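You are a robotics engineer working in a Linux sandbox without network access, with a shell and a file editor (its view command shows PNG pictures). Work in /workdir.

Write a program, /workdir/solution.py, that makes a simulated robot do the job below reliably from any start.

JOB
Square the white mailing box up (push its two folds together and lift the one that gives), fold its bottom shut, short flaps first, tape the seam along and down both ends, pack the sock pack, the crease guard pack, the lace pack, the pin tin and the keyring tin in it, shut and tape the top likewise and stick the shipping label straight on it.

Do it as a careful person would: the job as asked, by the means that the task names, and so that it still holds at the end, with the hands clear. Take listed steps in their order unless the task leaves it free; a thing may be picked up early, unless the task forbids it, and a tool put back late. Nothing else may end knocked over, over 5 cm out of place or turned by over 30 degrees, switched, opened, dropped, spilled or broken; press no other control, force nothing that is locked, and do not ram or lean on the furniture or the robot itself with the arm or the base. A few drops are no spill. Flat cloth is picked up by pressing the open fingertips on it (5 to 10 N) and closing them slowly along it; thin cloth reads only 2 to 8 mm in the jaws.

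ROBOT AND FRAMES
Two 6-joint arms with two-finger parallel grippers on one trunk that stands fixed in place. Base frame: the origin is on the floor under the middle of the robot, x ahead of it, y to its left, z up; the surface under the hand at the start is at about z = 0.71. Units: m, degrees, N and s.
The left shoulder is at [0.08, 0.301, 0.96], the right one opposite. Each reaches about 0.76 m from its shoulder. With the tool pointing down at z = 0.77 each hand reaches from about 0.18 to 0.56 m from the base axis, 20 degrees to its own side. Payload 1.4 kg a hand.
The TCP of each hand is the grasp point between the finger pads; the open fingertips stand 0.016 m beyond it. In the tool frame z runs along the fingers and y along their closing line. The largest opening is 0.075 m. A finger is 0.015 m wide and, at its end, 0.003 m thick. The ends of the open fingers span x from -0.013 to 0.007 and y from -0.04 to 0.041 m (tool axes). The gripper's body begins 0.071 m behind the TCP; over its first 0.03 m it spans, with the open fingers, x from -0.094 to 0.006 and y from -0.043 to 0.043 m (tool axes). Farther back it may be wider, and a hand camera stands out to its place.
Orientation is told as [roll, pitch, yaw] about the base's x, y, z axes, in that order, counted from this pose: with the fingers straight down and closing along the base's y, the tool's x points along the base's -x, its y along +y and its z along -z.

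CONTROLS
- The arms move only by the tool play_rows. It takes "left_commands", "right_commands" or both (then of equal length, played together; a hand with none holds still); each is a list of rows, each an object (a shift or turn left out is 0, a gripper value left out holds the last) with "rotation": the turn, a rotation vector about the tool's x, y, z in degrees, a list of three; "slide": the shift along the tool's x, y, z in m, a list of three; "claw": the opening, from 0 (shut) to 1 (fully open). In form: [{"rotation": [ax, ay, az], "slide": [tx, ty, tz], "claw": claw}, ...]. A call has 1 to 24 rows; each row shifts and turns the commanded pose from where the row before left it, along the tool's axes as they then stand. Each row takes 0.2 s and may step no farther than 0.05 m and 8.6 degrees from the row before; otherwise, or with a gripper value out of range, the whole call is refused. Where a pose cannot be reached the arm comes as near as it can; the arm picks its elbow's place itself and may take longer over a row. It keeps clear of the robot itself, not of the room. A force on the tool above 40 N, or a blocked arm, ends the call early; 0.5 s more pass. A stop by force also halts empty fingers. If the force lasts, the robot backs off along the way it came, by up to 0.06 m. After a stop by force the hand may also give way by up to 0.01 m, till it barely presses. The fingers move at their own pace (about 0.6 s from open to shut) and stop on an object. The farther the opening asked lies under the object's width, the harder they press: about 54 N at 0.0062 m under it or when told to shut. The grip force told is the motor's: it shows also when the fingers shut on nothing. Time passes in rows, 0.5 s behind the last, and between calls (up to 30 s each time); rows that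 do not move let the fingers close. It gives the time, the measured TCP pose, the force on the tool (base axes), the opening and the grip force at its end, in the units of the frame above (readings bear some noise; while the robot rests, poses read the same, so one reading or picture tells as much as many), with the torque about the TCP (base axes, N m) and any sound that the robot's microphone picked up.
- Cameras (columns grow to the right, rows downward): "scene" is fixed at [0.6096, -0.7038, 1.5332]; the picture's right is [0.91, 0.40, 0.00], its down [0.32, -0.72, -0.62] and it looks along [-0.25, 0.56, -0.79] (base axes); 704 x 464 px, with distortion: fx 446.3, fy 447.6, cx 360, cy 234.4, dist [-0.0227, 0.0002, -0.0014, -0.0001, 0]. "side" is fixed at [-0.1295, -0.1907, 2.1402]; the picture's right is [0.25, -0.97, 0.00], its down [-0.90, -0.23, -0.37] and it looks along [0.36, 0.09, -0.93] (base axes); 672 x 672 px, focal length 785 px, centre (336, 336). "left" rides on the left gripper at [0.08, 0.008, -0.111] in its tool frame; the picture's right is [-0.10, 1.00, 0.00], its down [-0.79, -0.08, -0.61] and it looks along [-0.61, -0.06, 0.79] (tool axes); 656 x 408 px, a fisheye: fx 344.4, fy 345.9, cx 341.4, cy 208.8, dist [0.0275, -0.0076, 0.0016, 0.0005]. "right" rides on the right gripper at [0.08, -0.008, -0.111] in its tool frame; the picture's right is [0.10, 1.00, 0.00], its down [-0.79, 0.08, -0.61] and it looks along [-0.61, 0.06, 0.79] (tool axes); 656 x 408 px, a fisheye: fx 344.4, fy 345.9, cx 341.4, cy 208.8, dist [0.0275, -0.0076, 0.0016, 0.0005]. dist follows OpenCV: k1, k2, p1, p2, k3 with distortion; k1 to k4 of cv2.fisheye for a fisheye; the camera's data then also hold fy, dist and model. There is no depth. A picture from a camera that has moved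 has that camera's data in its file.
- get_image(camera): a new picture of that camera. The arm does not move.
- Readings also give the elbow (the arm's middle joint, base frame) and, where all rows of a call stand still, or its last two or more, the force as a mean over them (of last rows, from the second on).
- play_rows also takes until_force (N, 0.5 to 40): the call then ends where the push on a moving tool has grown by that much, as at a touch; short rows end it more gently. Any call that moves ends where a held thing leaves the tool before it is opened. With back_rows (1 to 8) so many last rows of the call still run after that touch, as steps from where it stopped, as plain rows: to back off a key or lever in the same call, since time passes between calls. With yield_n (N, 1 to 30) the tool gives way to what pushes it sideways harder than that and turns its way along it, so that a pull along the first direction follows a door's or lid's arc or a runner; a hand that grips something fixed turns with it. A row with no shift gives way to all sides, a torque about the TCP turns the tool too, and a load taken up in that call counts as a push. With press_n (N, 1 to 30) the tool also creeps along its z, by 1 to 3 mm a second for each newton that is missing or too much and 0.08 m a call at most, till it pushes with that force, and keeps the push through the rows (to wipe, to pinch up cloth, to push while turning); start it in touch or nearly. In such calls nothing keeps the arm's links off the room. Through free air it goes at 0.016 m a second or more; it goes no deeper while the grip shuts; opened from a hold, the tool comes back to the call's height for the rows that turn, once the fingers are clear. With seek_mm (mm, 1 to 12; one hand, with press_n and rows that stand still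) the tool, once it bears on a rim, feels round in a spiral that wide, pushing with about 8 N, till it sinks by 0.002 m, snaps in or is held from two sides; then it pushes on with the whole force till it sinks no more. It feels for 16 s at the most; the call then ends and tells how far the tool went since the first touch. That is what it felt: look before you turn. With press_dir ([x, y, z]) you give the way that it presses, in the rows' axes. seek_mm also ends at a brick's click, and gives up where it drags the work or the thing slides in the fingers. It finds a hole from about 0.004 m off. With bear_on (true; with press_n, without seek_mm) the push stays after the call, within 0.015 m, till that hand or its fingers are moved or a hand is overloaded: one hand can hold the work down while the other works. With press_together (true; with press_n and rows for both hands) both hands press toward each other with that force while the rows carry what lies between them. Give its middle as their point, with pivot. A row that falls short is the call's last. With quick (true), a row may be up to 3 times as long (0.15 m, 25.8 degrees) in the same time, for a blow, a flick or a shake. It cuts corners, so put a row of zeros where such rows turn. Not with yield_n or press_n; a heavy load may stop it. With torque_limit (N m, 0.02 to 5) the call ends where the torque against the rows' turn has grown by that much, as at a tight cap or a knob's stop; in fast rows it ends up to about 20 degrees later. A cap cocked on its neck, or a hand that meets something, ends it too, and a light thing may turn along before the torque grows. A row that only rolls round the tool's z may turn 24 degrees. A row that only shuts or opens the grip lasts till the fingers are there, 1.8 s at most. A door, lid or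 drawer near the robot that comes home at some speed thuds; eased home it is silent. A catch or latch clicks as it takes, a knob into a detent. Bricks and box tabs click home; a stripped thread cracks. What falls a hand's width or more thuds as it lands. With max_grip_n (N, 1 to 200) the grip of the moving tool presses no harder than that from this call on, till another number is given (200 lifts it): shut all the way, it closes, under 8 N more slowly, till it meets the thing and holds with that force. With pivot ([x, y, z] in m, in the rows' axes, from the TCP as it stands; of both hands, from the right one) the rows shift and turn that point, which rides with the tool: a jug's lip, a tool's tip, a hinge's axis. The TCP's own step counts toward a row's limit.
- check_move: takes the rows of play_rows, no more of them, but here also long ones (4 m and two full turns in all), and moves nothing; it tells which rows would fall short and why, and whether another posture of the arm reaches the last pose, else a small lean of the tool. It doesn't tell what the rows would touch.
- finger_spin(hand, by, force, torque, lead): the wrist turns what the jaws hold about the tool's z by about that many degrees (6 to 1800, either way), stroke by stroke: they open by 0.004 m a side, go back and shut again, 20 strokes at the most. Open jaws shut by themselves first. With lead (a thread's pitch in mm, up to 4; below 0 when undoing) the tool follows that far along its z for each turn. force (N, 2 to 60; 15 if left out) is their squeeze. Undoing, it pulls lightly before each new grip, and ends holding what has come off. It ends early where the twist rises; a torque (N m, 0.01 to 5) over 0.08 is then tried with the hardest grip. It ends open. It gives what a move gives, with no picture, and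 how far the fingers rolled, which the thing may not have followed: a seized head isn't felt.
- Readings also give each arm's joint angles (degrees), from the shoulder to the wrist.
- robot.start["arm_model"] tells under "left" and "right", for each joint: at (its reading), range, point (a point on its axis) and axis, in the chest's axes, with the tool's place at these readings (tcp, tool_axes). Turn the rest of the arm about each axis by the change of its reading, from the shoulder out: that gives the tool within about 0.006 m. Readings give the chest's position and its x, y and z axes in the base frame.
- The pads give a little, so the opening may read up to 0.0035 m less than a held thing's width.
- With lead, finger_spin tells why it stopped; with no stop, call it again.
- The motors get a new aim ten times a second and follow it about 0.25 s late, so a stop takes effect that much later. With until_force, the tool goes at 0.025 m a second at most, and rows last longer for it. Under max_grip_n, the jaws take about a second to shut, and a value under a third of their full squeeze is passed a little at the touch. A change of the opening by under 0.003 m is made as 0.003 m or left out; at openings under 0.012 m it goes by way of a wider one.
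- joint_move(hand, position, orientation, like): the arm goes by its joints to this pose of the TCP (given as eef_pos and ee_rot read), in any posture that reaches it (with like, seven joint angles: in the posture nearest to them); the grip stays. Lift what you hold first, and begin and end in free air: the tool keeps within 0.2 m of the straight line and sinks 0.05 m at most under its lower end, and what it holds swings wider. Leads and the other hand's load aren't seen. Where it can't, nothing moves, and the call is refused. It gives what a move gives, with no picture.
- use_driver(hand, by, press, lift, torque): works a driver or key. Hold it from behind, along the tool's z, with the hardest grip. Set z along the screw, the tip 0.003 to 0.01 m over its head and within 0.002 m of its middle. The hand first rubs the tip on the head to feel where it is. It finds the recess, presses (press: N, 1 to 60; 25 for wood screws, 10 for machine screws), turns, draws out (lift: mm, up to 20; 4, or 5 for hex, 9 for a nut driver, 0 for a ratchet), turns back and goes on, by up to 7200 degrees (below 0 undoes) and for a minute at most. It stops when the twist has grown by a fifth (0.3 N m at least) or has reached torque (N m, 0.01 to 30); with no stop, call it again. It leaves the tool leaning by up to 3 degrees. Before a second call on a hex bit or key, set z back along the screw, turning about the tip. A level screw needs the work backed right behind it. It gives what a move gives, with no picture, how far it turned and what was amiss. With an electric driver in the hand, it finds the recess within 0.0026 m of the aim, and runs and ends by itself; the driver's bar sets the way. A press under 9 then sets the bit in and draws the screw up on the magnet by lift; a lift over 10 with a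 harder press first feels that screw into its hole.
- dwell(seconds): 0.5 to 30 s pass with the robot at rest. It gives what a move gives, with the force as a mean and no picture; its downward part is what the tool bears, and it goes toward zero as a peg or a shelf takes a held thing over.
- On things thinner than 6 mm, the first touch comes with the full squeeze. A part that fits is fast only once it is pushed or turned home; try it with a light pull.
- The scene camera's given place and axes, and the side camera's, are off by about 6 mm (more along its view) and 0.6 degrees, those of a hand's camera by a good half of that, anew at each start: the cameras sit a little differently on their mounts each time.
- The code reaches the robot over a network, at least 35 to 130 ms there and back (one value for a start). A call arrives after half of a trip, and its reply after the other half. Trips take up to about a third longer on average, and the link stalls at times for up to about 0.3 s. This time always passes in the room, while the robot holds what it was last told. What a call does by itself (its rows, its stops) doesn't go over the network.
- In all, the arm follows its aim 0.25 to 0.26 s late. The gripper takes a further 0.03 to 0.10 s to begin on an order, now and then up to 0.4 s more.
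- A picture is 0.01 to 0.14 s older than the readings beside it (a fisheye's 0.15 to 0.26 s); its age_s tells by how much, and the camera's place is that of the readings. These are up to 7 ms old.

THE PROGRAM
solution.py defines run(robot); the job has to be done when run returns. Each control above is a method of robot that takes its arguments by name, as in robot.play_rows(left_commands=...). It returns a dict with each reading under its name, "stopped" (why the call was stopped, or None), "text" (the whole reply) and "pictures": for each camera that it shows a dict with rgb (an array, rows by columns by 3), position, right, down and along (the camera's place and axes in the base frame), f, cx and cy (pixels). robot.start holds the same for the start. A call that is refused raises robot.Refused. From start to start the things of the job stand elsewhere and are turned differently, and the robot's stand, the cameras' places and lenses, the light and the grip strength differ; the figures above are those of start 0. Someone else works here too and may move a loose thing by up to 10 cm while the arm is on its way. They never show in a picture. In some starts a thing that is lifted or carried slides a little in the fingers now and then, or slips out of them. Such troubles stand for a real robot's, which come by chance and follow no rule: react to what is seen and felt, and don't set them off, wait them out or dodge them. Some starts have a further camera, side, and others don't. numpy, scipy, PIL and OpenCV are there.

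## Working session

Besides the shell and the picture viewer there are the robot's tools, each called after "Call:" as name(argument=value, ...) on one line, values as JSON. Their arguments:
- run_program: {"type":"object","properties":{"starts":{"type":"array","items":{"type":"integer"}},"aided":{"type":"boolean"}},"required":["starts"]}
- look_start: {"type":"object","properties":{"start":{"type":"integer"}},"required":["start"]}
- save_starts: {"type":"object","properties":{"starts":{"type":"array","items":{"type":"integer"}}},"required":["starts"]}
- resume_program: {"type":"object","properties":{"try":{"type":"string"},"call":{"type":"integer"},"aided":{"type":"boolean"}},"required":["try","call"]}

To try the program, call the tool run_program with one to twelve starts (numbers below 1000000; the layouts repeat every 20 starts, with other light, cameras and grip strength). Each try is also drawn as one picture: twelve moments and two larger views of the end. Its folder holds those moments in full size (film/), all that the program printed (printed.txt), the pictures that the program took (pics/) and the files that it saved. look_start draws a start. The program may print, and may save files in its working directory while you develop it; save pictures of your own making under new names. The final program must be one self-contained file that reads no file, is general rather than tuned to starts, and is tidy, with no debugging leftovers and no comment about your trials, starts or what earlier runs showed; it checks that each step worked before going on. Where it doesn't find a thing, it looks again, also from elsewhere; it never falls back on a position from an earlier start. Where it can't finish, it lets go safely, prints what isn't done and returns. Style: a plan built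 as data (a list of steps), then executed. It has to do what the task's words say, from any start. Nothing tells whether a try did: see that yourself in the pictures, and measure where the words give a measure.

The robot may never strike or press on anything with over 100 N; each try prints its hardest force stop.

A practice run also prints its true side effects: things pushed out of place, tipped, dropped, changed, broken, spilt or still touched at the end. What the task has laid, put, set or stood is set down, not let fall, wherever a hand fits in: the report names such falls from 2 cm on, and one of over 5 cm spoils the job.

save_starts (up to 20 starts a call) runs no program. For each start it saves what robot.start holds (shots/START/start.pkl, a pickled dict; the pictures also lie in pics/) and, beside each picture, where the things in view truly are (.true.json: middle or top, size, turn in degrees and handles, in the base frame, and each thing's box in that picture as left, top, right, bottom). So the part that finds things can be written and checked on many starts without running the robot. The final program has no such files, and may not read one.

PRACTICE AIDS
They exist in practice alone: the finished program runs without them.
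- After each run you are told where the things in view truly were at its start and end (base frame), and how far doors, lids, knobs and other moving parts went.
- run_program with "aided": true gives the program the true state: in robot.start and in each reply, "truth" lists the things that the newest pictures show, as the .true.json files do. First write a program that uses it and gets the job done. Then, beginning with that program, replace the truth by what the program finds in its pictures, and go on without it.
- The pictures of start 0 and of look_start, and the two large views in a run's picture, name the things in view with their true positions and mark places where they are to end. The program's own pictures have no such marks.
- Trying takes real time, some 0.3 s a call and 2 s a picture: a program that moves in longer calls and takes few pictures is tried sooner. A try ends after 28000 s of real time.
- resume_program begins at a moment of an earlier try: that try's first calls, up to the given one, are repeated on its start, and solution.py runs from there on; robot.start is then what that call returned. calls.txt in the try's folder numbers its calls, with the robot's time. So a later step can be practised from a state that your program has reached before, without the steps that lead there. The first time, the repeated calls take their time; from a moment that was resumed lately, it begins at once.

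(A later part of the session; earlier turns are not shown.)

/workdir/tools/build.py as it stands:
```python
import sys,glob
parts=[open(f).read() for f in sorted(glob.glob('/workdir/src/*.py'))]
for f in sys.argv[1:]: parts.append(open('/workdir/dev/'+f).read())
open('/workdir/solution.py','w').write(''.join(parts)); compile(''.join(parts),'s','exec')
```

```bash
cd /workdir && cat dev/x30.py && cat dev/hooks.py
```

```text
def go(bench,live=True):
    body=bench.body; home=bench.things['gun'].pose
    tb=(lambda t:(true_box(t),mark(bench.body,t))) if live else (lambda t:note(t,look=1))
    take_gun(bench); pass_gun(bench,'left'); bench.retire(['right']); tb('passed')
    if live: bench.box=bench.box.folded(SHORT_SIDES,90.).folded(LONG_SIDES,52.)
    tack_seam(bench); tb('tacked')
    if live: bench.box=bench.box.folded(SHORT_SIDES+LONG_SIDES,90.)
    tape_seam(bench); bench.retire(['right']); note('taped',look=1,cams=C)
    if live: peek(bench,DEV['snap'],'wall'); mark(body,'taped')
    pass_gun(bench,'right'); put_gun_back(bench,home); bench.retire(); tb('done')
def run(robot):
    spy,bench,body,snap=setup(robot); DEV['shut']=1; true_box('start'); bench.box=bench.box.folded(SHORT_SIDES,90.).folded(LONG_SIDES,52.)
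    g=spy.truth['red tape gun']; print(g); bench.things['gun']=Gun(Pose(vec(*g['centre'])+(.3996-.373,-.3551+.366,0),rz(g['yaw'])))
    for tag,t,d,az,el in (('feeder',(.34,-.512,.78),.2,120,15),('feeder',(.36,-.512,.79),.18,180,60),('card',(.57,-.1,.82),.27,190,35)):
        m,P,ro=gaze(body,'right',t,d,az,el,px=(330,130)); print(tag,m)
        if m>0: bench.travel({'right':P},rest=3); snap('right',tag)
    go(bench)

# ================= DEV ONLY
import os,sys,pickle,time,glob,json,traceback
np.set_printoptions(precision=3,suppress=True,linewidth=200)
_G=globals()
class _P(pickle.Pickler):
    def persistent_id(s,o):
        if isinstance(o,type) and _G.get(o.__name__) is o and o.__module__==_P.__module__: return o.__name__
class _U(pickle.Unpickler):
    def persistent_load(s,n): return _G[n]
def pdump(o,f):
    with open(f,'wb') as h: _P(h).dump(o)
def pload(f):
    with open(f,'rb') as h: return _U(h).load()
class Spy:
    def __init__(s,robot):
        s.r=robot; s.start=robot.start; s.Refused=robot.Refused; s.last=robot.start; s.truth={}; s.n=0; s.note(robot.start); s.body=None; s.extra={}
        s.log='/workdir/state/%d_%d.log'%(time.time(),os.getpid())
    def __reduce__(s): return (dict,())
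    def note(s,r):
        for t in r.get('truth') or []: s.truth[t['name'].replace('white mailing ','')]=t
    def __getattr__(s,name):
        f=getattr(s.r,name)
        def g(**kw):
            r=f(**kw); s.note(r); s.n+=1
            if 'time' in r:
                s.last=r
                if s.body is not None: s.dump()
            ex={k:v for k,v in r.items() if not(k.endswith(('_eef_pos','_ee_rot','_ft_force','_ft_torque','_width','_grip_force','_joint angles','_elbow','_mean force')) or k in('stopped','text','time','truth','pictures','chest position','chest axes','taken') or 'allow a turn' in k or (k,str(v))==('heard','rip') or k=='stops so far')}
            if ex or r.get('stopped'): print('  !!',s.n,r.get('time'),name,ex,r.get('stopped'))
            return r
        return g
    def dump(s):
        import io
        b=io.BytesIO(); _P(b).dump((s.body,s.extra)); r=s.last
        with open(s.log,'ab') as h: pickle.dump((np.r_[r['left_eef_pos'],r['right_eef_pos']],r['time'],s.n,b.getvalue()),h)
def mark(body,tag): body.robot.dump(); print('== MARK',tag,'call',body.robot.n,'time',body.robot.last['time'],flush=True)
def load_state(spy):
    import io
    best=None; here=np.r_[spy.start['left_eef_pos'],spy.start['right_eef_pos']]
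    for f in sorted(glob.glob('/workdir/state/*.log'))[::-1][:60]:
        with open(f,'rb') as h:
            while True:
                try: p,t,n,b=pickle.load(h)
                except Exception: break
                d=np.abs(p-here).max()+abs(t-spy.start['time'])*1e-3
                if best is None or d<=best[0]-(0 if best[3]==f else 1e-9): best=(d,n,b,f)
        if best and best[0]<3e-4: break
    if best is None or best[0]>0.008: body,extra,n=pload(glob.glob('/workdir/state/*_t64.pkl')[0])[0],{},41; assert abs(spy.start['time']-64)<1,best and best[0]
    else: body,extra=_U(io.BytesIO(best[2])).load(); n=best[1]
    body.sounds=[]; body.robot=spy; spy.n=n; spy.body=body; spy.extra=extra
    for a in body.arms.values(): a.read(spy.start)
    print('== RESUMED',n); return body,extra
def tell(body,tag='',hands=HANDS):
    for h in hands:
        a=body.arms[h]; g=body.goal(h); p=a.pose
        print('  ',tag,h[0],'at',p.p,'err mm',((p.p-g.p)*1000).round(1),'deg',turn_vector(p.R@g.R.T).round(1),'dq',(a.q-a.goal).round(1),'F',a.force,'w',a.width)
def box_truth(body,tag=''):
    T=body.robot.truth; b=T.get('box',{}); g=lambda n:'%.0f'%T['box '+n]['now'] if 'box '+n in T else '?'
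    print(' ',tag,'| box',b.get('centre'),b.get('yaw'),b.get('tilt'),'sq',g('right wall'),*[e[0].upper()+':'+','.join(g(f'{w} {e} flap') for w in('left','right','front','back')) for e in('bottom','top')])
def gaze(body,hand,target,dist,az,el,px=(330,110),rolls=range(-180,180,15)):
    """tool pose that puts target at pixel px, camera at dist from target in direction az/el"""
    arm=body.arms[hand]; d=vec(cos(az)*cos(el),sin(az)*cos(el),sin(el)); c=np.array(target)+dist*d
    b=(np.array(px)-[341,209])/345.; r=np.linalg.norm(b); ray=arm.mount.R@np.r_[b*np.sin(r)/r,np.cos(r)]
    A=axes_from(ray,X); best=None
    for ro in rolls:
        R=turn(-d*ro)@axes_from(-d,-Z if el<80 else -X)@A.T
        P=Pose(c-R@arm.mount.p,R); m=joint_margin(arm.roughly(P))
        low=min(P((0,y,0.016))[2] for y in(-.04,.04)); low=min(low,*(P((-0.094,y,-0.071))[2] for y in(-.04,.04)))
        if low<0.80: m-=100
        if best is None or m>best[0]: best=(m,P,ro)
    return best
def crop(v,c,half=60,s=5,g=0.7,step=10):
    x0,y0=int(c[0]-half),int(c[1]-half)
    M=np.array([[s,0,-x0*s],[0,s,-y0*s]],float)
    im=cv2.warpAffine(cv2.cvtColor(v.rgb,cv2.COLOR_RGB2BGR),M,(2*half*s,2*half*s),flags=cv2.INTER_CUBIC); im=(255*(im/255.)**g).astype(np.uint8)
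    for k in range(-(-x0//step)*step,x0+2*half,step): cv2.line(im,((k-x0)*s,0),((k-x0)*s,6),(0,255,255)); k%(2*step) or cv2.putText(im,str(k),((k-x0)*s-12,18),0,0.4,(0,255,255))
    for k in range(-(-y0//step)*step,y0+2*half,step): cv2.line(im,(0,(k-y0)*s),(6,(k-y0)*s),(0,255,255)); k%(2*step) or cv2.putText(im,str(k),(8,(k-y0)*s+4),0,0.4,(0,255,255))
    return im,(lambda p:tuple(np.round((np.array(p)-[x0,y0])*s).astype(int).tolist()))
def tri(obs):
    A=np.zeros((3,3));b=np.zeros(3)
    for v,px in obs:
        r=v.pose.R@v.bearings(np.array(px,float)); P=np.eye(3)-np.outer(r,r); A+=P; b+=P@v.pose.p
    p=np.linalg.solve(A,b); return p,[np.linalg.norm(v.project(p)-px).round(1) for v,px in obs]
class Film(list):
    def __init__(s,body): s.body=body
    def __call__(s,n,tag=''):
        b=s.body; v=b.look(n); v.tag=tag; v.hands={h:b.pose(h) for h in HANDS}; v.truth=dict(b.robot.truth); s.append(v); pdump(list(s),'views.pkl'); return v
def est_force(body,h):
    a=body.arms[h]; tool,pts,ax=chain(h,a.q); J=cross(ax,tool(TIP)-pts); tau=(inverse(h,a.aim)-a.q)*STIFFNESS; w=1/(DEAD_BAND*STIFFNESS)
    return np.linalg.lstsq(J*w[:,None],tau*w,rcond=None)[0]
def tips(body): return ' '.join('%s %s F%s'%(h[0],body.pose(h)(TIP),est_force(body,h).round(1)) for h in HANDS)
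def room0():
    card=Block(Pose((0.50,0.03,0.71),ry(32))@Pose((0.05,0,0.15)),(0.1,0.42,0.3))
    return [block_between((0.16,-1,0.6),(1,1,0.71)),card,block_between((0.2,0.2,0.7),(0.5,0.45,0.716)),block_between((0.23,0.225,0.7),(0.48,0.43,0.755)),
        block_between((0.2,-0.585,0.7),(0.55,-0.295,0.716)),block_between((0.345,-0.41,0.7),(0.455,-0.30,0.772)),block_between((0.21,-0.395,0.7),(0.52,-0.37,0.765)),block_between((0.33,-0.565,0.7),(0.45,-0.46,0.792))]+ROBOT_BLOCKS
SIDES={'left':(1,0),'right':(-1,0),'front':(0,-1),'back':(0,1)}
def truth_box(T,guess=None,say=True):
    T={k:t for k,t in T.items()}; obs=[]; box=Box(Pose())
    for n in ('box right wall','box left wall'):
        if n in T: box.corner=180-T[n]['now']
    if 'box back wall' in T: box.corner=T['box back wall']['now']
    if guess is not None: box.flaps=dict(guess.flaps)
    for n,sd in SIDES.items():
        k='box' if n=='front' else f'box {n} wall'
        if k in T: obs.append((box.wall(sd)[0](CARD/2*Y),T[k]['centre']))
        for e,en in ((-1,'bottom'),(1,'top')):
            k=f'box {n} {en} flap'
            if k in T: box.flaps[sd,e]=T[k]['now']; obs.append((box.flap(sd,e)((0,0,FLAP/2)),T[k]['centre']))
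    a,b=(np.array(v) for v in zip(*obs)); r,rs=Rotation.align_vectors(b-b.mean(0),a-a.mean(0)); R=r.as_matrix()
    box.pose=Pose(b.mean(0)-R@a.mean(0),R)
    if say: print('   box',box.pose.p,'u',R[:,0].round(2),'w',R[:,2].round(2),'yaw %.1f corner %.1f'%(heading(R[:,0]),box.corner),'fit mm %.1f/%d'%(np.abs(box.pose(a)-b).max()*1000,len(a)),*[e+':'+','.join('%.0f'%box.flaps[sd,k] for sd in SIDES.values()) for e,k in(('B',-1),('T',1))])
    return box
def see(bench,snap,tag='',cams=('scene','side')):
    spy=bench.body.robot; spy.truth={}
    for c in cams:
        if c in spy.start['pictures'] or c in bench.body.fixed or c in HANDS: snap(c,tag)
    print(' ',tag,end=''); bench.box=truth_box(spy.truth,bench.box); return bench.box
def get_bench(spy):
    body,extra=load_state(spy)
    if 'bench' not in extra:
        b=extra['bench']=Bench(body); b.fixtures=room0()[:-2]
    return extra['bench'],body,extra
def new_bench(spy):
    body=Body(spy); spy.body=body; b=Bench(body); b.fixtures=room0()[:-2]; spy.extra['bench']=b; spy.extra['views']=None
    survey(body); return b,body,spy.extra
DEV={}
def fmt(a):
    if isinstance(a,(float,np.floating)): return '%.4g'%a
    return str(a)
def note(*a,look=0,cams=('scene',),verbose=0):
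    if 'snap' not in DEV or verbose>DEV.get('v',0): return
    print(' ',*map(fmt,a),end='' if look else '\n')
    if look:
        spy=DEV['spy']; spy.truth={}
        for c in cams: DEV['snap'](c,str(a[0]))
        try: return truth_box(spy.truth)
        except Exception as e: print(' no box',e)
def setup(robot,new=False):
    spy=Spy(robot); box0=truth_box(spy.truth,say=False) if new else None
    bench,body,extra=(new_bench if new else get_bench)(spy)
    if new: bench.box=box0
    DEV.update(spy=spy,snap=Film(body),bench=bench); return spy,bench,body,DEV['snap']
def true_box(tag='',up=True):
    b=DEV['bench']; b.box=None; see(b,DEV['snap'],tag)
    if DEV.get('shut'): b.box=b.box.folded(SHORT_SIDES+LONG_SIDES,90.0,-1)
    if up and abs(b.box.pose.R[2,2])>0.7: b.box=b.box.upright()
    return b.box
def contacts(tag):
    if 'snap' not in DEV: return
    spy=DEV['spy']; spy.truth={}; DEV['snap']('scene',tag); b=truth_box(spy.truth,say=False); body=DEV['bench'].body; o=[]
    for h in HANDS:
        w=b.wall((int(np.sign(b.pose.R[1,0]*SIDE[h])),0))[0]; P=body.pose(h); o+=[h[0],(w.inverse()(P(TIP))*1000).round(0),(P.R.T@-w.axis(1))[:2].round(2),body.arms[h].force[1]]
    print(' ',tag,*o,'c',b.pose.p,'u',b.pose.R[:,0].round(2),'rot %.0f cor %.0f'%(angle_of(b.pose.R[0,2],-b.pose.R[2,2]),b.corner))
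def offline(run_dir,call):
    import io
    t=float([l for l in open(run_dir+'/calls.txt') if l.split()[0]==str(call)][0].split()[1])
    for f in sorted(glob.glob('/workdir/state/*.log'))[::-1]:
        with open(f,'rb') as h:
            while True:
                try: p,tt,n,b=pickle.load(h)
                except Exception: break
                if abs(n-call)<60 and abs(tt-t)<0.11: return _U(io.BytesIO(b)).load()[1]['bench']

Arm.contact=TIP; Arm.push=np.zeros(3)
class Dry:
    """perfect robot for offline checks"""
    Refused=KeyError
    def __init__(s,bench): s.b=bench; s.t=0; s.w={h:bench.body.arms[h].width for h in HANDS}; s.n=0; s.log=[]; bench.body.robot=s; bench.body.sounds=[]
    def reply(s):
        r={'stopped':None,'heard':'rip snap'}; s.n+=1
        for h,a in s.b.body.arms.items():
            P=forward(h,a.goal); e=Rotation.from_matrix(P.R@np.diag([-1.,1,-1])).as_euler('xyz',degrees=True)
            r.update({h+'_eef_pos':P.p,h+'_ee_rot':e,h+'_joint angles':np.insert(a.goal,2,0),h+'_width':s.w[h],h+'_ft_force':-a.push,h+'_ft_torque':0*Z})
        s.log.append({h:(a.goal.copy(),s.w[h]) for h,a in s.b.body.arms.items()}); return r
    def play_rows(s,**kw):
        for h in HANDS:
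            for r in kw.get(h+'_commands',[]): s.w[h]=r.get('claw',s.w[h]/0.075)*0.075
        s.t+=0.5+0.2*max(len(kw.get(h+'_commands',[])) for h in HANDS); return s.reply()
    def dwell(s,seconds): s.t+=seconds; return s.reply()
def dry(run_dir,call):
    b=offline(run_dir,call); d=Dry(b)
    def n(*a,look=0,cams=0): print(' ',*map(fmt,a),('| t %.0f margins '%d.t+' '.join('%.0f'%joint_margin(x.goal) for x in b.body.arms.values())+' apart %.3f'%b.balls('left').apart_from(b.balls('right'))) if look else '')
    _G['note']=n; _G['contacts']=lambda *a:0; return b
def dry(run_dir,call,quiet=False):
    b=offline(run_dir,call); d=Dry(b); W=d.worst={}
    def n(*a,look=0,cams=0,verbose=0):
        if not quiet and not verbose:
            print(' ',*map(fmt,a),('| t %.0f '%d.t+' '.join('%s %.0f'%kv for kv in W.items())) if look else '')
            if look: W.clear()
    play=_G.setdefault('_play',Body.play)
    def p(s,goals,claw=None,**kw):
        count=max(len(x) for x in goals.values()); B={}
        def low(k,v): W[k]=min(W.get(k,999),float(np.min(v)))
        for h,a in s.arms.items():
            q=stretched([a.state,*goals.get(h,[a.state])],count)[:,:6]; B[h]=b.balls(h,q)
            if h in goals: low('j'+h[0],joint_margin(q)); low('room'+h[0],1000*B[h].without_tips().clear_of(ROBOT_BLOCKS+b.fixtures))
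        low('apart',1000*B['left'].apart_from(B['right'])); return play(s,goals,claw,**kw)
    Body.play=p; _G['note']=n; _G['contacts']=lambda *a:0; return b

def spring_force(self, shift):
    """The force that shifts the point of contact by so much against the soft joints."""
    tool, points, axes = chain(self.hand, self.goal)
    levers = cross(axes, tool(self.contact) - points)
    return np.linalg.solve(levers.T @ (np.radians(1 / STIFFNESS)[:, None] * levers), shift)

Arm.spring_force=spring_force

GUN0=Pose((0.3996,-0.3551,0.745))
C=('scene','side')
def room1(bench):
    bench.fixtures=room0()[:5]+room0()[7:8]
    bench.things['gun']=Gun(GUN0)

def peek(bench,snap,tag):
    body=bench.body; box=bench.box
    m,P,ro=max((gaze(body,'left',box.pose((0.124,0,0.02)),d,az,el,px=(150,200)) for d in (.3,.36) for az in (80,100,120) for el in (25,40)),key=lambda t:min(t[0],10)+100*min(0.03,bench.balls('left',body.arms['left'].roughly(t[1])).clear_of(bench.obstacles()))*10)
    bench.travel({'left':P},rest=3); snap('left',tag)

def true_items(bench,T):
    for n,g in GOODS.items():
        if n in T: bench.things[n]=Item(Pose(T[n]['centre'],rz(T[n]['yaw'])),g.size,g.round)
def room2(bench):
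    r=room0(); bench.fixtures=r[:3]+r[4:5]+r[7:8]
def items_in_box(bench):
    T=DEV['spy'].truth; inv=bench.box.pose.inverse()
    print('   items',*['%s %s %.0f/%s'%(n[:4],((inv(T[n]['centre'])-FLOOR*Z)*1000).round(),wrap(T[n]['yaw']-heading(bench.box.pose.axis(0)),180),T[n]['tilt']) for n in GOODS if n in T])
```

```bash
cd /workdir && cat src/65_tape.py src/50_moves.py
```

```text
# ---------------------------------------------------------------- the tape gun

# The gun's axes: the origin is in the middle of the roll, x points from the handle to the head, z is up when it lies.
ROLLER, ROLLER_RADIUS, BLADE = vec(0.105, -0.0608, 0), 0.012, vec(0.094, -0.034, 0)
GUN_CENTRE, GUN_WEIGHT = vec(-0.01, -0.012, 0), 4.3
GUN_GRIPS = {'right': Pose((-0.1, -0.028, 0), tool_axes(0, 10, 0)), 'left': Pose((-0.172, -0.028, 0), tool_axes(0, -60, 0) @ rz(180))}
GUN_BALLS = np.array([(0.03 * cos(a), 0.03 * sin(a), 0, 0.03) for a in range(0, 360, 60)]
                     + [(0.1, -0.055, z, 0.018) for z in (-0.012, 0.012)] + [(0.07, -0.045, 0, 0.025)])
GUN_PARTS = [((-0.054, -0.054, -0.035), (0.054, 0.054, 0.028)), ((-0.19, -0.04, -0.035), (-0.05, -0.016, 0.017)),
             ((0.05, -0.075, -0.035), (0.12, -0.02, 0.028))]


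class Gun:
    def __init__(self, pose):
        self.pose = pose

    def blocks(self):
        return [block_between(*part).moved(self.pose) for part in GUN_PARTS]


def bear_gun(bench, hand):
    """From now on this hand carries the gun, or none does."""
    for name, arm in bench.body.arms.items():
        inside = GUN_GRIPS[name].inverse()
        target = arm.target
        arm.carried, arm.contact = ([(inside(GUN_CENTRE), -GUN_WEIGHT * Z)], inside(ROLLER)) if name == hand else ([], TIP)
        arm.goal = arm.solve(target, arm.push)[:6]
        bench.held[name] = np.column_stack([inside(GUN_BALLS[:, :3]), GUN_BALLS[:, 3]]) if name == hand else None


def grip_handle(body, hand, grip):
    body.settle([hand])
    body.move({hand: grip}, step=0.015)
    body.grip([hand], 0)
    note('handle', hand, body.arms[hand].width) #DEV
    if not 0.016 < body.arms[hand].width < 0.027 and 'snap' in DEV: #DEVFIX
        raise Failed('the handle of the tape gun is not in the hand')


def take_gun(bench):
    body = bench.body
    grip = bench.things['gun'].pose @ GUN_GRIPS['right']
    bench.travel({'right': grip @ Pose(-0.06 * Z)}, claw=0.05)
    grip_handle(body, 'right', grip)
    bear_gun(bench, 'right')
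    body.move({'right': grip.shifted(0.09 * Z)}, step=0.012)
    del bench.things['gun']


def put_gun_back(bench, home):
    body, grip = bench.body, home @ GUN_GRIPS['right']
    bench.travel({'right': grip.shifted(0.09 * Z)})
    body.move({'right': grip.shifted(0.012 * Z)}, step=0.015)
    body.settle(['right'], 0.003)
    body.move({'right': grip}, step=0.004)
    bear_gun(bench, None)
    body.stay(['right'], rest=2)
    body.grip(['right'], 0.05)
    body.move({'right': grip @ Pose(-0.07 * Z)}, step=0.015)
    bench.things['gun'] = Gun(home)


def meeting_place(bench):
    """A pose of the gun, in free air, in which both hands can hold its handle."""
    blocks = bench.obstacles()

    def poses(rows):
        return Pose(rows[..., :3], rz(rows[..., 3]) @ ry(rows[..., 4]) @ rx(rows[..., 5]))

    def score(rows):
        gun, margins = poses(rows[:, None]), []
        for hand in HANDS:
            q = bench.body.arms[hand].roughly(gun @ GUN_GRIPS[hand] @ Pose([0 * Z, -0.06 * Z]))
            margins += [joint_margin(q) / 20, bench.balls(hand, q, 0.05).clear_of(blocks) / 0.05]
        return np.minimum(np.min(margins, axis=(0, 2)), 1) + sin(rows[:, 4]) / 10

    best, margin = search(score, (0.3, -0.25, 0.95, -180, -30, -180), (0.6, 0.25, 1.25, 180, 80, 180), count=400)
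    note('meet', best, margin) #DEV
    return poses(best)


def pass_gun(bench, taker):
    body, giver, gun = bench.body, OTHER[taker], meeting_place(bench)
    grips = {hand: gun @ GUN_GRIPS[hand] for hand in HANDS}
    bench.travel({giver: grips[giver]})
    bench.travel({taker: grips[taker] @ Pose(-0.06 * Z)}, claw=0.06)
    body.settle([giver])
    note('offered', look=1, cams=('left', 'right', 'scene')) #DEV
    grip_handle(body, taker, grips[taker])
    bear_gun(bench, taker)
    body.stay(HANDS, claw={giver: 0.06, taker: 0}, rest=4)
    body.move({giver: grips[giver] @ Pose(-0.06 * Z)}, step=0.015)


# A leg of a stroke: how far the roller is to the left of the box's middle and above its flaps, by what angle the handle
# goes ahead, and the push to the left and upward. The roller rounds the edges in the air, where a push would throw it off.
END, ON_END, ON_TOP = LENGTH / 2 + CARD, LENGTH / 2 + CARD + ROLLER_RADIUS, ROLLER_RADIUS
DOWN_THE_LEFT_END = [(END, ON_TOP + 0.008, 47, 0, 0), (ON_END + 0.008, 0.006, 52, 0, 0), (ON_END + 0.008, -0.008, 57, 0, 0),
                     (ON_END, -0.008, 57, -0.5, 0)] + [(ON_END, -depth, 57, -4.8, 0) for depth in (0.008, 0.026, 0.044)]
CUTTING = [(ON_END, -0.046, lead, -3.5, 0) for lead in (49, 42, 36, 31)]


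def along_the_top(start):
    stops = between(start, END - 0.012, 0.028)
    return ([(start, ON_TOP + 0.01, 43, 0, 0), (start, ON_TOP, 43, 0, -0.5)] + [(along, ON_TOP, 44, 0, -5) for along in stops]
            + [(stops[-1], ON_TOP, 45, 0, -0.5)])


def taping(box, along, up, lead):
    """The pose of the left hand that holds the gun so."""
    axes = np.column_stack([-Z, -X, Y]) @ rz(lead)
    return box.pose @ Pose(triple(along, 0, DECK + up), axes) @ Pose(-ROLLER) @ GUN_GRIPS['left']


def roll_along(bench, legs, until=None):
    """Run the roller through legs, or till a sound is heard, and steer it along the seam. Gives the leg with that sound.

    The right hand, which bears on the box, pushes back."""
    body, box, arm = bench.body, bench.box, bench.body.arms['left']
    inside, hold, bearing = box.pose.inverse(), body.goal('right'), body.arms['right'].push[2] * Z
    for leg in legs:
        aside = inside(arm.target(arm.contact))[1] - 0.6 * inside(arm.pose(arm.contact))[1]
        path = straight(body.goal('left'), taping(box, *leg[:3]).shifted(aside * box.pose.axis(1)), 0.008, least=4)
        pushes = stretched([arm.push, leg[3] * box.pose.axis(0) + leg[4] * Z], len(path))
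        body.must(body.follow({'left': path, 'right': [hold] * len(path)}, {'left': pushes, 'right': bearing - pushes * (1, 1, 0)}, rest=1))
        note('leg', *(np.array(leg) * (1000, 1000, 1, 1, 1)).round(1), ((inside(arm.pose(arm.contact)) - DECK * Z) * 1000).round(), body.heard, verbose=1) #DEV
        if np.linalg.norm(arm.miss) > 0.03:
            raise Failed('the tape gun ran off the box')
        if until and until in body.heard:
            return leg


def finish_strip(bench, start):
    """Lay tape on the top and down the left end, and cut it there by tipping the blade onto it."""
    roll_along(bench, along_the_top(start) + DOWN_THE_LEFT_END)
    cut = roll_along(bench, CUTTING, until='snap')
    roll_along(bench, [(*(cut or CUTTING[-1])[:3], 0, 0), (ON_END + 0.03, -0.04, 40, 0, 0)])
    bench.body.withdraw({'right': 0.04 * Z})
    if not cut:
        raise Failed('the tape was not cut')


def tack_seam(bench):
    """A short strip keeps the flaps shut, so that the right hand can leave the seam to the gun."""
    press_seam(bench, 0.065)
    bench.travel({'left': taping(bench.box, 0.08, ON_TOP + 0.025, 43)})
    bench.body.settle(['left'], 0.003)
    finish_strip(bench, 0.08)


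def tape_seam(bench):
    """One strip from down the right end to down the left one. Only a steep gun gets its roller onto the right end."""
    body, box = bench.body, bench.box
    along, toward = box.pose.axis(0), box.pose.axis(1)
    lead = next((a for a in range(16, 30) if joint_margin(body.arms['left'].roughly(taping(box, -ON_END - 0.015, -0.02, a))) > 5), 30)
    depth = np.interp(lead, (20, 30), (0.028, 0.015))
    onto = [(-ON_END, rise - depth, lead, push, 0) for rise, push in ((0, 0.5), (0, 3.5), (0.002, 4.5), (0.005, 5.2), (0.008, 5.8), (0.011, 6.4))]
    over = [(-ON_END, -0.005, lead + 3, 0.5, 0), (-ON_END - 0.002, ON_TOP, lead + 9, 0, 0), (-END, ON_TOP + 0.009, 39, 0, 0)]
    gun = bench.balls('left', body.arms['left'].roughly(taping(box, *np.transpose(onto[:1] + over + along_the_top(-0.1)[:6])[:3])))
    spot = partial(touching, box.pose((-0.084, 0.072, DECK)), -Z)
    bearing = spot(bench.posture('right', spot, [box], leaning(toward - 0.3 * along, 16, -along - 0.2 * toward), (6, 8, 25), others=gun))
    bench.retire(['right'])
    bench.travel({'left': taping(box, -ON_END - 0.03, -0.015, lead + 6)})
    bench.travel({'right': bearing.shifted(0.025 * Z)}, claw=0)
    body.move({'left': taping(box, -ON_END - 0.012, -depth, lead)}, step=0.01)
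    body.settle(HANDS, 0.003)
    body.move({'right': bearing}, step=0.008)
    body.move({'right': bearing}, {'right': -17 * Z}, rest=1)
    stuck = roll_along(bench, onto, until='rip')
    if not stuck:
        raise Failed('the tape did not stick to the right end')
    roll_along(bench, [(-ON_END, -0.005, lead + 3, stuck[3], 0)] + over)
    finish_strip(bench, 0.02 - END)


# ---------------------------------------------------------------- the workplace and free moves in it

class Bench:
    """The robot with what it knows of its workplace."""

    def __init__(self, body):
        self.body = body
        self.fixtures = []
        self.things = {}
        self.box = None
        self.held = {hand: None for hand in HANDS}

    def obstacles(self, *without):
        blocks = ROBOT_BLOCKS + self.fixtures + [b for name, thing in self.things.items() if name not in without for b in thing.blocks()]
        return blocks if 'box' in without or self.box is None else blocks + self.box.blocks()

    def balls(self, hand, q=None, width=None):
        """The arm with what it holds, where it stands unless joint angles are given."""
        arm = self.body.arms[hand]
        return arm_balls(arm, arm.goal if q is None else q, arm.width if width is None else width, self.held[hand])

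    def route(self, hand, goal, other):
        """A free path of joint angles to `goal`, straight or by way of two detours."""
        start, blocks = self.body.arms[hand].goal, self.obstacles()
        share = np.linspace(0, 1, 31)
        tents = np.array([np.interp(share, (0, 1 / 3, 2 / 3, 1), peak) for peak in ((0, 1, 0, 0), (0, 0, 1, 0))]).T

        def paths(detours):
            return start + share[:, None] * (goal - start) + tents @ detours.reshape(-1, 2, 6)

        def room(q):
            balls = self.balls(hand, q)
            return np.minimum(balls.clear_of(blocks), balls.apart_from(other) - 0.01)

        first, last = room(np.array([start, goal])) - 0.002
        wanted = np.minimum(0.025, np.minimum(first + 0.06 * share, last + 0.06 * (1 - share)))

        def score(detours):
            q = paths(detours)
            lack = np.maximum(wanted - room(q), np.maximum(-1.5 - joint_margin(q), 0) / 100).clip(0).max(axis=1)
            return -lack - np.abs(detours).mean(axis=1) * 1e-4

        detours = np.zeros(12)
        if score(detours[None])[0] < 0:
            span = np.tile(vec(35, 40, 50, 50, 40, 40), 2)
            detours, best = search(score, -span, span, count=120)
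            if best < -0.014:
                raise Failed(f'the {hand} hand finds no free way')
        path = paths(detours)[0]
        effort = np.cumsum(np.r_[0, np.max(np.abs(np.diff(path, axis=0)) / JOINT_PACE, axis=1) + 1e-6])
        at = np.linspace(0, effort[-1], int(np.ceil(effort[-1])) + 1)[1:]
        return np.column_stack([np.interp(at, effort, column) for column in path.T] + [0 * at] * 3)

    def travel(self, targets, **options):
        """Bring the hands to poses in free air, together where they stay apart."""
        body = self.body
        goals = {hand: body.states(hand, [pose])[0, :6] for hand, pose in targets.items()}
        standing = {hand: self.balls(hand) for hand in HANDS}
        order = sorted(goals, key=lambda hand: -self.balls(hand, goals[hand]).apart_from(standing[OTHER[hand]]))
        paths = {}
        for hand in order:
            paths[hand] = self.route(hand, goals[hand], standing[OTHER[hand]])
            standing[hand] = self.balls(hand, goals[hand])
        turns = [{hand: path} for hand, path in paths.items()]
        if len(paths) == 2:
            left, right = (self.balls(hand, stretched([body.arms[hand].state, *paths[hand]], 30)[:, :6]) for hand in HANDS)
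            if left.apart_from(right).min() > min(0.04, standing['left'].apart_from(standing['right']) - 0.002):
                turns = [paths]
        for moves in turns:
            if not body.play(moves, **options):
                raise Failed(f'a move through free air was stopped: {body.interrupted}')

    def retire(self, hands=HANDS):
        self.travel({hand: placed(hand, *REST) for hand in hands})

    def posture(self, hand, poses, boxes, axes, freedom, width=0.0, others=None):
        """The tool axes that leave the arm most room in `poses(axes)`, a pose for each of some states of the box.

        They differ from `axes` by no more than the angles of `freedom` about the tool's y, x and z."""
        arm, room = self.body.arms[hand], self.obstacles('box')
        scenes = [box.blocks() for box in boxes]
        others = self.balls(OTHER[hand]) if others is None else others

        def turned(rows):
            return axes @ ry(rows[..., 0]) @ rx(rows[..., 1]) @ rz(rows[..., 2])

        def score(rows):
            q = arm.roughly(poses(turned(rows)[:, None]))
            balls = self.balls(hand, q, width)
            rest = balls.without_tips()
            own = np.stack([Balls(rest.centres[:, k], rest.radii).clear_of(scene) for k, scene in enumerate(scenes)], axis=1)
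            margins = joint_margin(q) / 12, rest.clear_of(room) / 0.02, own / 0.008, balls.apart_from(others) / 0.025
            return np.minimum(np.min(np.broadcast_arrays(*margins), axis=(0, 2)), 1) - np.hypot(rows[:, 0], rows[:, 1]) / 100 - np.abs(rows[:, 2]) / 1000

        best, margin = search(score, -np.array(freedom), freedom, count=100)
        note('posture', hand, best.round(), margin) #DEV
        if margin < -0.8:
            raise Failed(f'the {hand} hand finds no posture for its work')
        return turned(best)
```

```bash
cd /workdir && sed -i 's/(.3996-.373,-.3551+.366,0)/(.0366,.0099,0)/' dev/x30.py && python3 tools/build.py hooks.py x30.py && echo built
```

```text
built
```

Call:
resume_program(try="076_start40", call=522, aided=true)

```text
start 40: the program crashed; ended at 1092 s after 69 calls; force stops 0; side effects: tape gun is still touched; picture: runs/077_start40/film.png
truly, at the start (base frame, m): white mailing box middle [0.335, 0.035, 0.712], turned -90.0 degrees; sock pack middle [0.445, 0.37, 0.735], turned -90.0 degrees; white mailing box inside top [0.29, 0.035, 0.798], turned -90.0 degrees; crease guard pack middle [0.35, 0.375, 0.733], turned -90.0 degrees; lace pack middle [0.26, 0.38, 0.729], turned -90.0 degrees; pin tin middle [0.405, 0.25, 0.729], turned -90.0 degrees; keyring tin middle [0.29, 0.255, 0.727], turned -90.0 degrees; shipping label middle [0.37, -0.512, 0.791], turned -90.0 degrees; white mailing box front bottom flap middle [0.241, 0.035, 0.712], turned to 0.0 degrees (shut 90.0, open 0.0); white mailing box left bottom flap middle [0.245, 0.07, 0.719], turned to 0.0 degrees (shut 90.0, open 0.0); white mailing box left wall middle [0.335, 0.07, 0.719], turned to 2.0 degrees (shut 90.0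, open 0.0); white mailing box back bottom flap middle [0.241, -0.135, 0.722], turned to 0.0 degrees (shut 90.0, open 0.0); white mailing box back wall middle [0.335, -0.135, 0.722], turned to 178.0 degrees (shut 90.0, open 0.0); white mailing box right bottom flap middle [0.245, -0.17, 0.715], turned to -0.0 degrees (shut 90.0, open 0.0); white mailing box right wall middle [0.335, -0.17, 0.715], turned to 2.0 degrees (shut 90.0, open 0.0); white mailing box front top flap middle [0.429, 0.035, 0.712], turned to 0.0 degrees (shut 90.0, open 0.0)
truly, at the end (base frame, m): white mailing box middle [0.402, -0.026, 0.762], turned -95.0 degrees; shipping label middle [0.37, -0.512, 0.791], turned -90.0 degrees; red tape gun middle [0.303, -0.185, 0.946], turned -95.0 degrees; white mailing box right top flap middle [0.308, -0.097, 0.809], turned to 90.4 degrees (shut 90.0, open 0.0); white mailing box back top flap middle [0.272, -0.015, 0.813], turned to 90.3 degrees (shut 90.0, open 0.0); white mailing box front top flap middle [0.359, -0.022, 0.813], turned to 90.3 degrees (shut 90.0, open 0.0); white mailing box right wall middle [0.305, -0.14, 0.762], turned to 89.8 degrees (shut 90.0, open 0.0); white mailing box left top flap middle [0.322, 0.06, 0.809], turned to 90.0 degrees (shut 90.0, open 0.0); white mailing box back wall middle [0.229, -0.011, 0.762], turned to 90.2 degrees (shut 90.0, open 0.0); tan work board middle [0.365, -0.44, 0.713], turned -90.0 degrees; label feeder middle [0.396, -0.512, 0.753], turned -90.0 degrees; mailing box leaflet middle [0.603, 0.03, 0.843], turned -90.0 degrees
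truly, parts that move: white mailing box front bottom flap turns from 90 (shut) to 0 (open) degrees: 0 at the start, 0 to 90.2 on the way, 90 at the end; white mailing box left bottom flap turns from 90 (shut) to 0 (open) degrees: 0 at the start, 0 to 90 on the way, 89.8 at the end; white mailing box left wall turns from 90 (shut) to 0 (open) degrees: 2 at the start, 2 to 89.8 on the way, 89.8 at the end; white mailing box back bottom flap turns from 90 (shut) to 0 (open) degrees: 0 at the start, 0 to 90.2 on the way, 90 at the end; white mailing box back wall turns from 90 (shut) to 0 (open) degrees: 178 at the start, 90.2 to 178 on the way, 90.2 at the end; white mailing box right bottom flap turns from 90 (shut) to 0 (open) degrees: -0 at the start, -0 to 90 on the way, 89.7 at the end; white mailing box right wall turns from 90 (shut) to 0 (open) degrees: 2 at the start, 2 to 89.8 on the way, 89.8 at the end; white mailing box front top flap turns from 90 (shut) to 0 (open) degrees: 0 at the start, -0.3 to 90.3 on the way, 90.3 at the end
== RESUMED 541
  start   box [ 0.315 -0.019  0.762] u [ 0.09  1.   -0.  ] w [ 0. -0.  1.] yaw 84.9 corner 90.2 fit mm 0.3/4 B:0,0,0,0 T:0,90,0,0
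{'name': 'red tape gun', 'centre': [0.373, -0.366, 0.745], 'size': [0.307, 0.125, 0.058], 'yaw': 0.0, 'tilt': 0, 'foot_top_z': [0.716, 0.774], 'handles': [[0.28, -0.383, 0.745]]}
feeder 24.069132244066395
feeder 55.082834765982966
card 65.74248083498948
  handle right 0.0219
  meet [  0.457  -0.074   1.199 -96.157  25.557 102.309] 1.043
  offered   box [ 0.315 -0.018  0.762] u [ 0.09  1.   -0.  ] w [0. 0. 1.] yaw 84.9 corner 90.0 fit mm 0.6/4 B:0,0,0,0 T:88,0,52,51
  handle left 0.0219
  passed   box [ 0.315 -0.019  0.763] u [0.09 1.   0.  ] w [ 0. -0.  1.] yaw 85.1 corner 90.2 fit mm 0.5/4 B:0,0,0,0 T:0,90,52,0
== MARK passed call 573 time 1014.4
  !! 596 1061.4 play_rows {'heard': 'rip, snap, rip'} None
  !! 598 1065.0 play_rows {'heard': 'snap'} None
  tacked   box [ 0.315 -0.019  0.762] u [ 0.09  1.   -0.  ] w [-0.  0.  1.] yaw 85.0 corner 90.2 fit mm 0.5/8 B:0,0,0,0 T:90,90,90,90
== MARK tacked call 604 time 1071.6
  posture right [-6.  8. -4.] 0.1775
  !! 608 1090.4 play_rows {'right hand out of reach, approached as far as the arm can': "row 3 (row 3: the arm would meet the robot's body; short by 0.021 m and 4.0 degrees)"} None
Traceback (most recent call last):
  File "solution.py", line 1825, in run
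    go(bench)
    ~~^^^^^^^
  File "solution.py", line 1816, in go
    tape_seam(bench); bench.retire(['right']); note('taped',look=1,cams=C)
    ~~~~~~~~~^^^^^^^
  File "solution.py", line 1452, in tape_seam
    bench.travel({'right': bearing.shifted(0.025 * Z)}, claw=0)
    ~~~~~~~~~~~~^^^^^^^^^^^^^^^^^^^^^^^^^^^^^^^^^^^^^^^^^^^^^^^
  File "solution.py", line 924, in travel
    raise Failed(f'a move through free air was stopped: {body.interrupted}')
<run_path>.Failed: a move through free air was stopped: right hand out of reach, approached as far as the arm can: row 3 (row 3: the arm would meet the robot's body; short by 0.021 m and 4.0 degrees)
```

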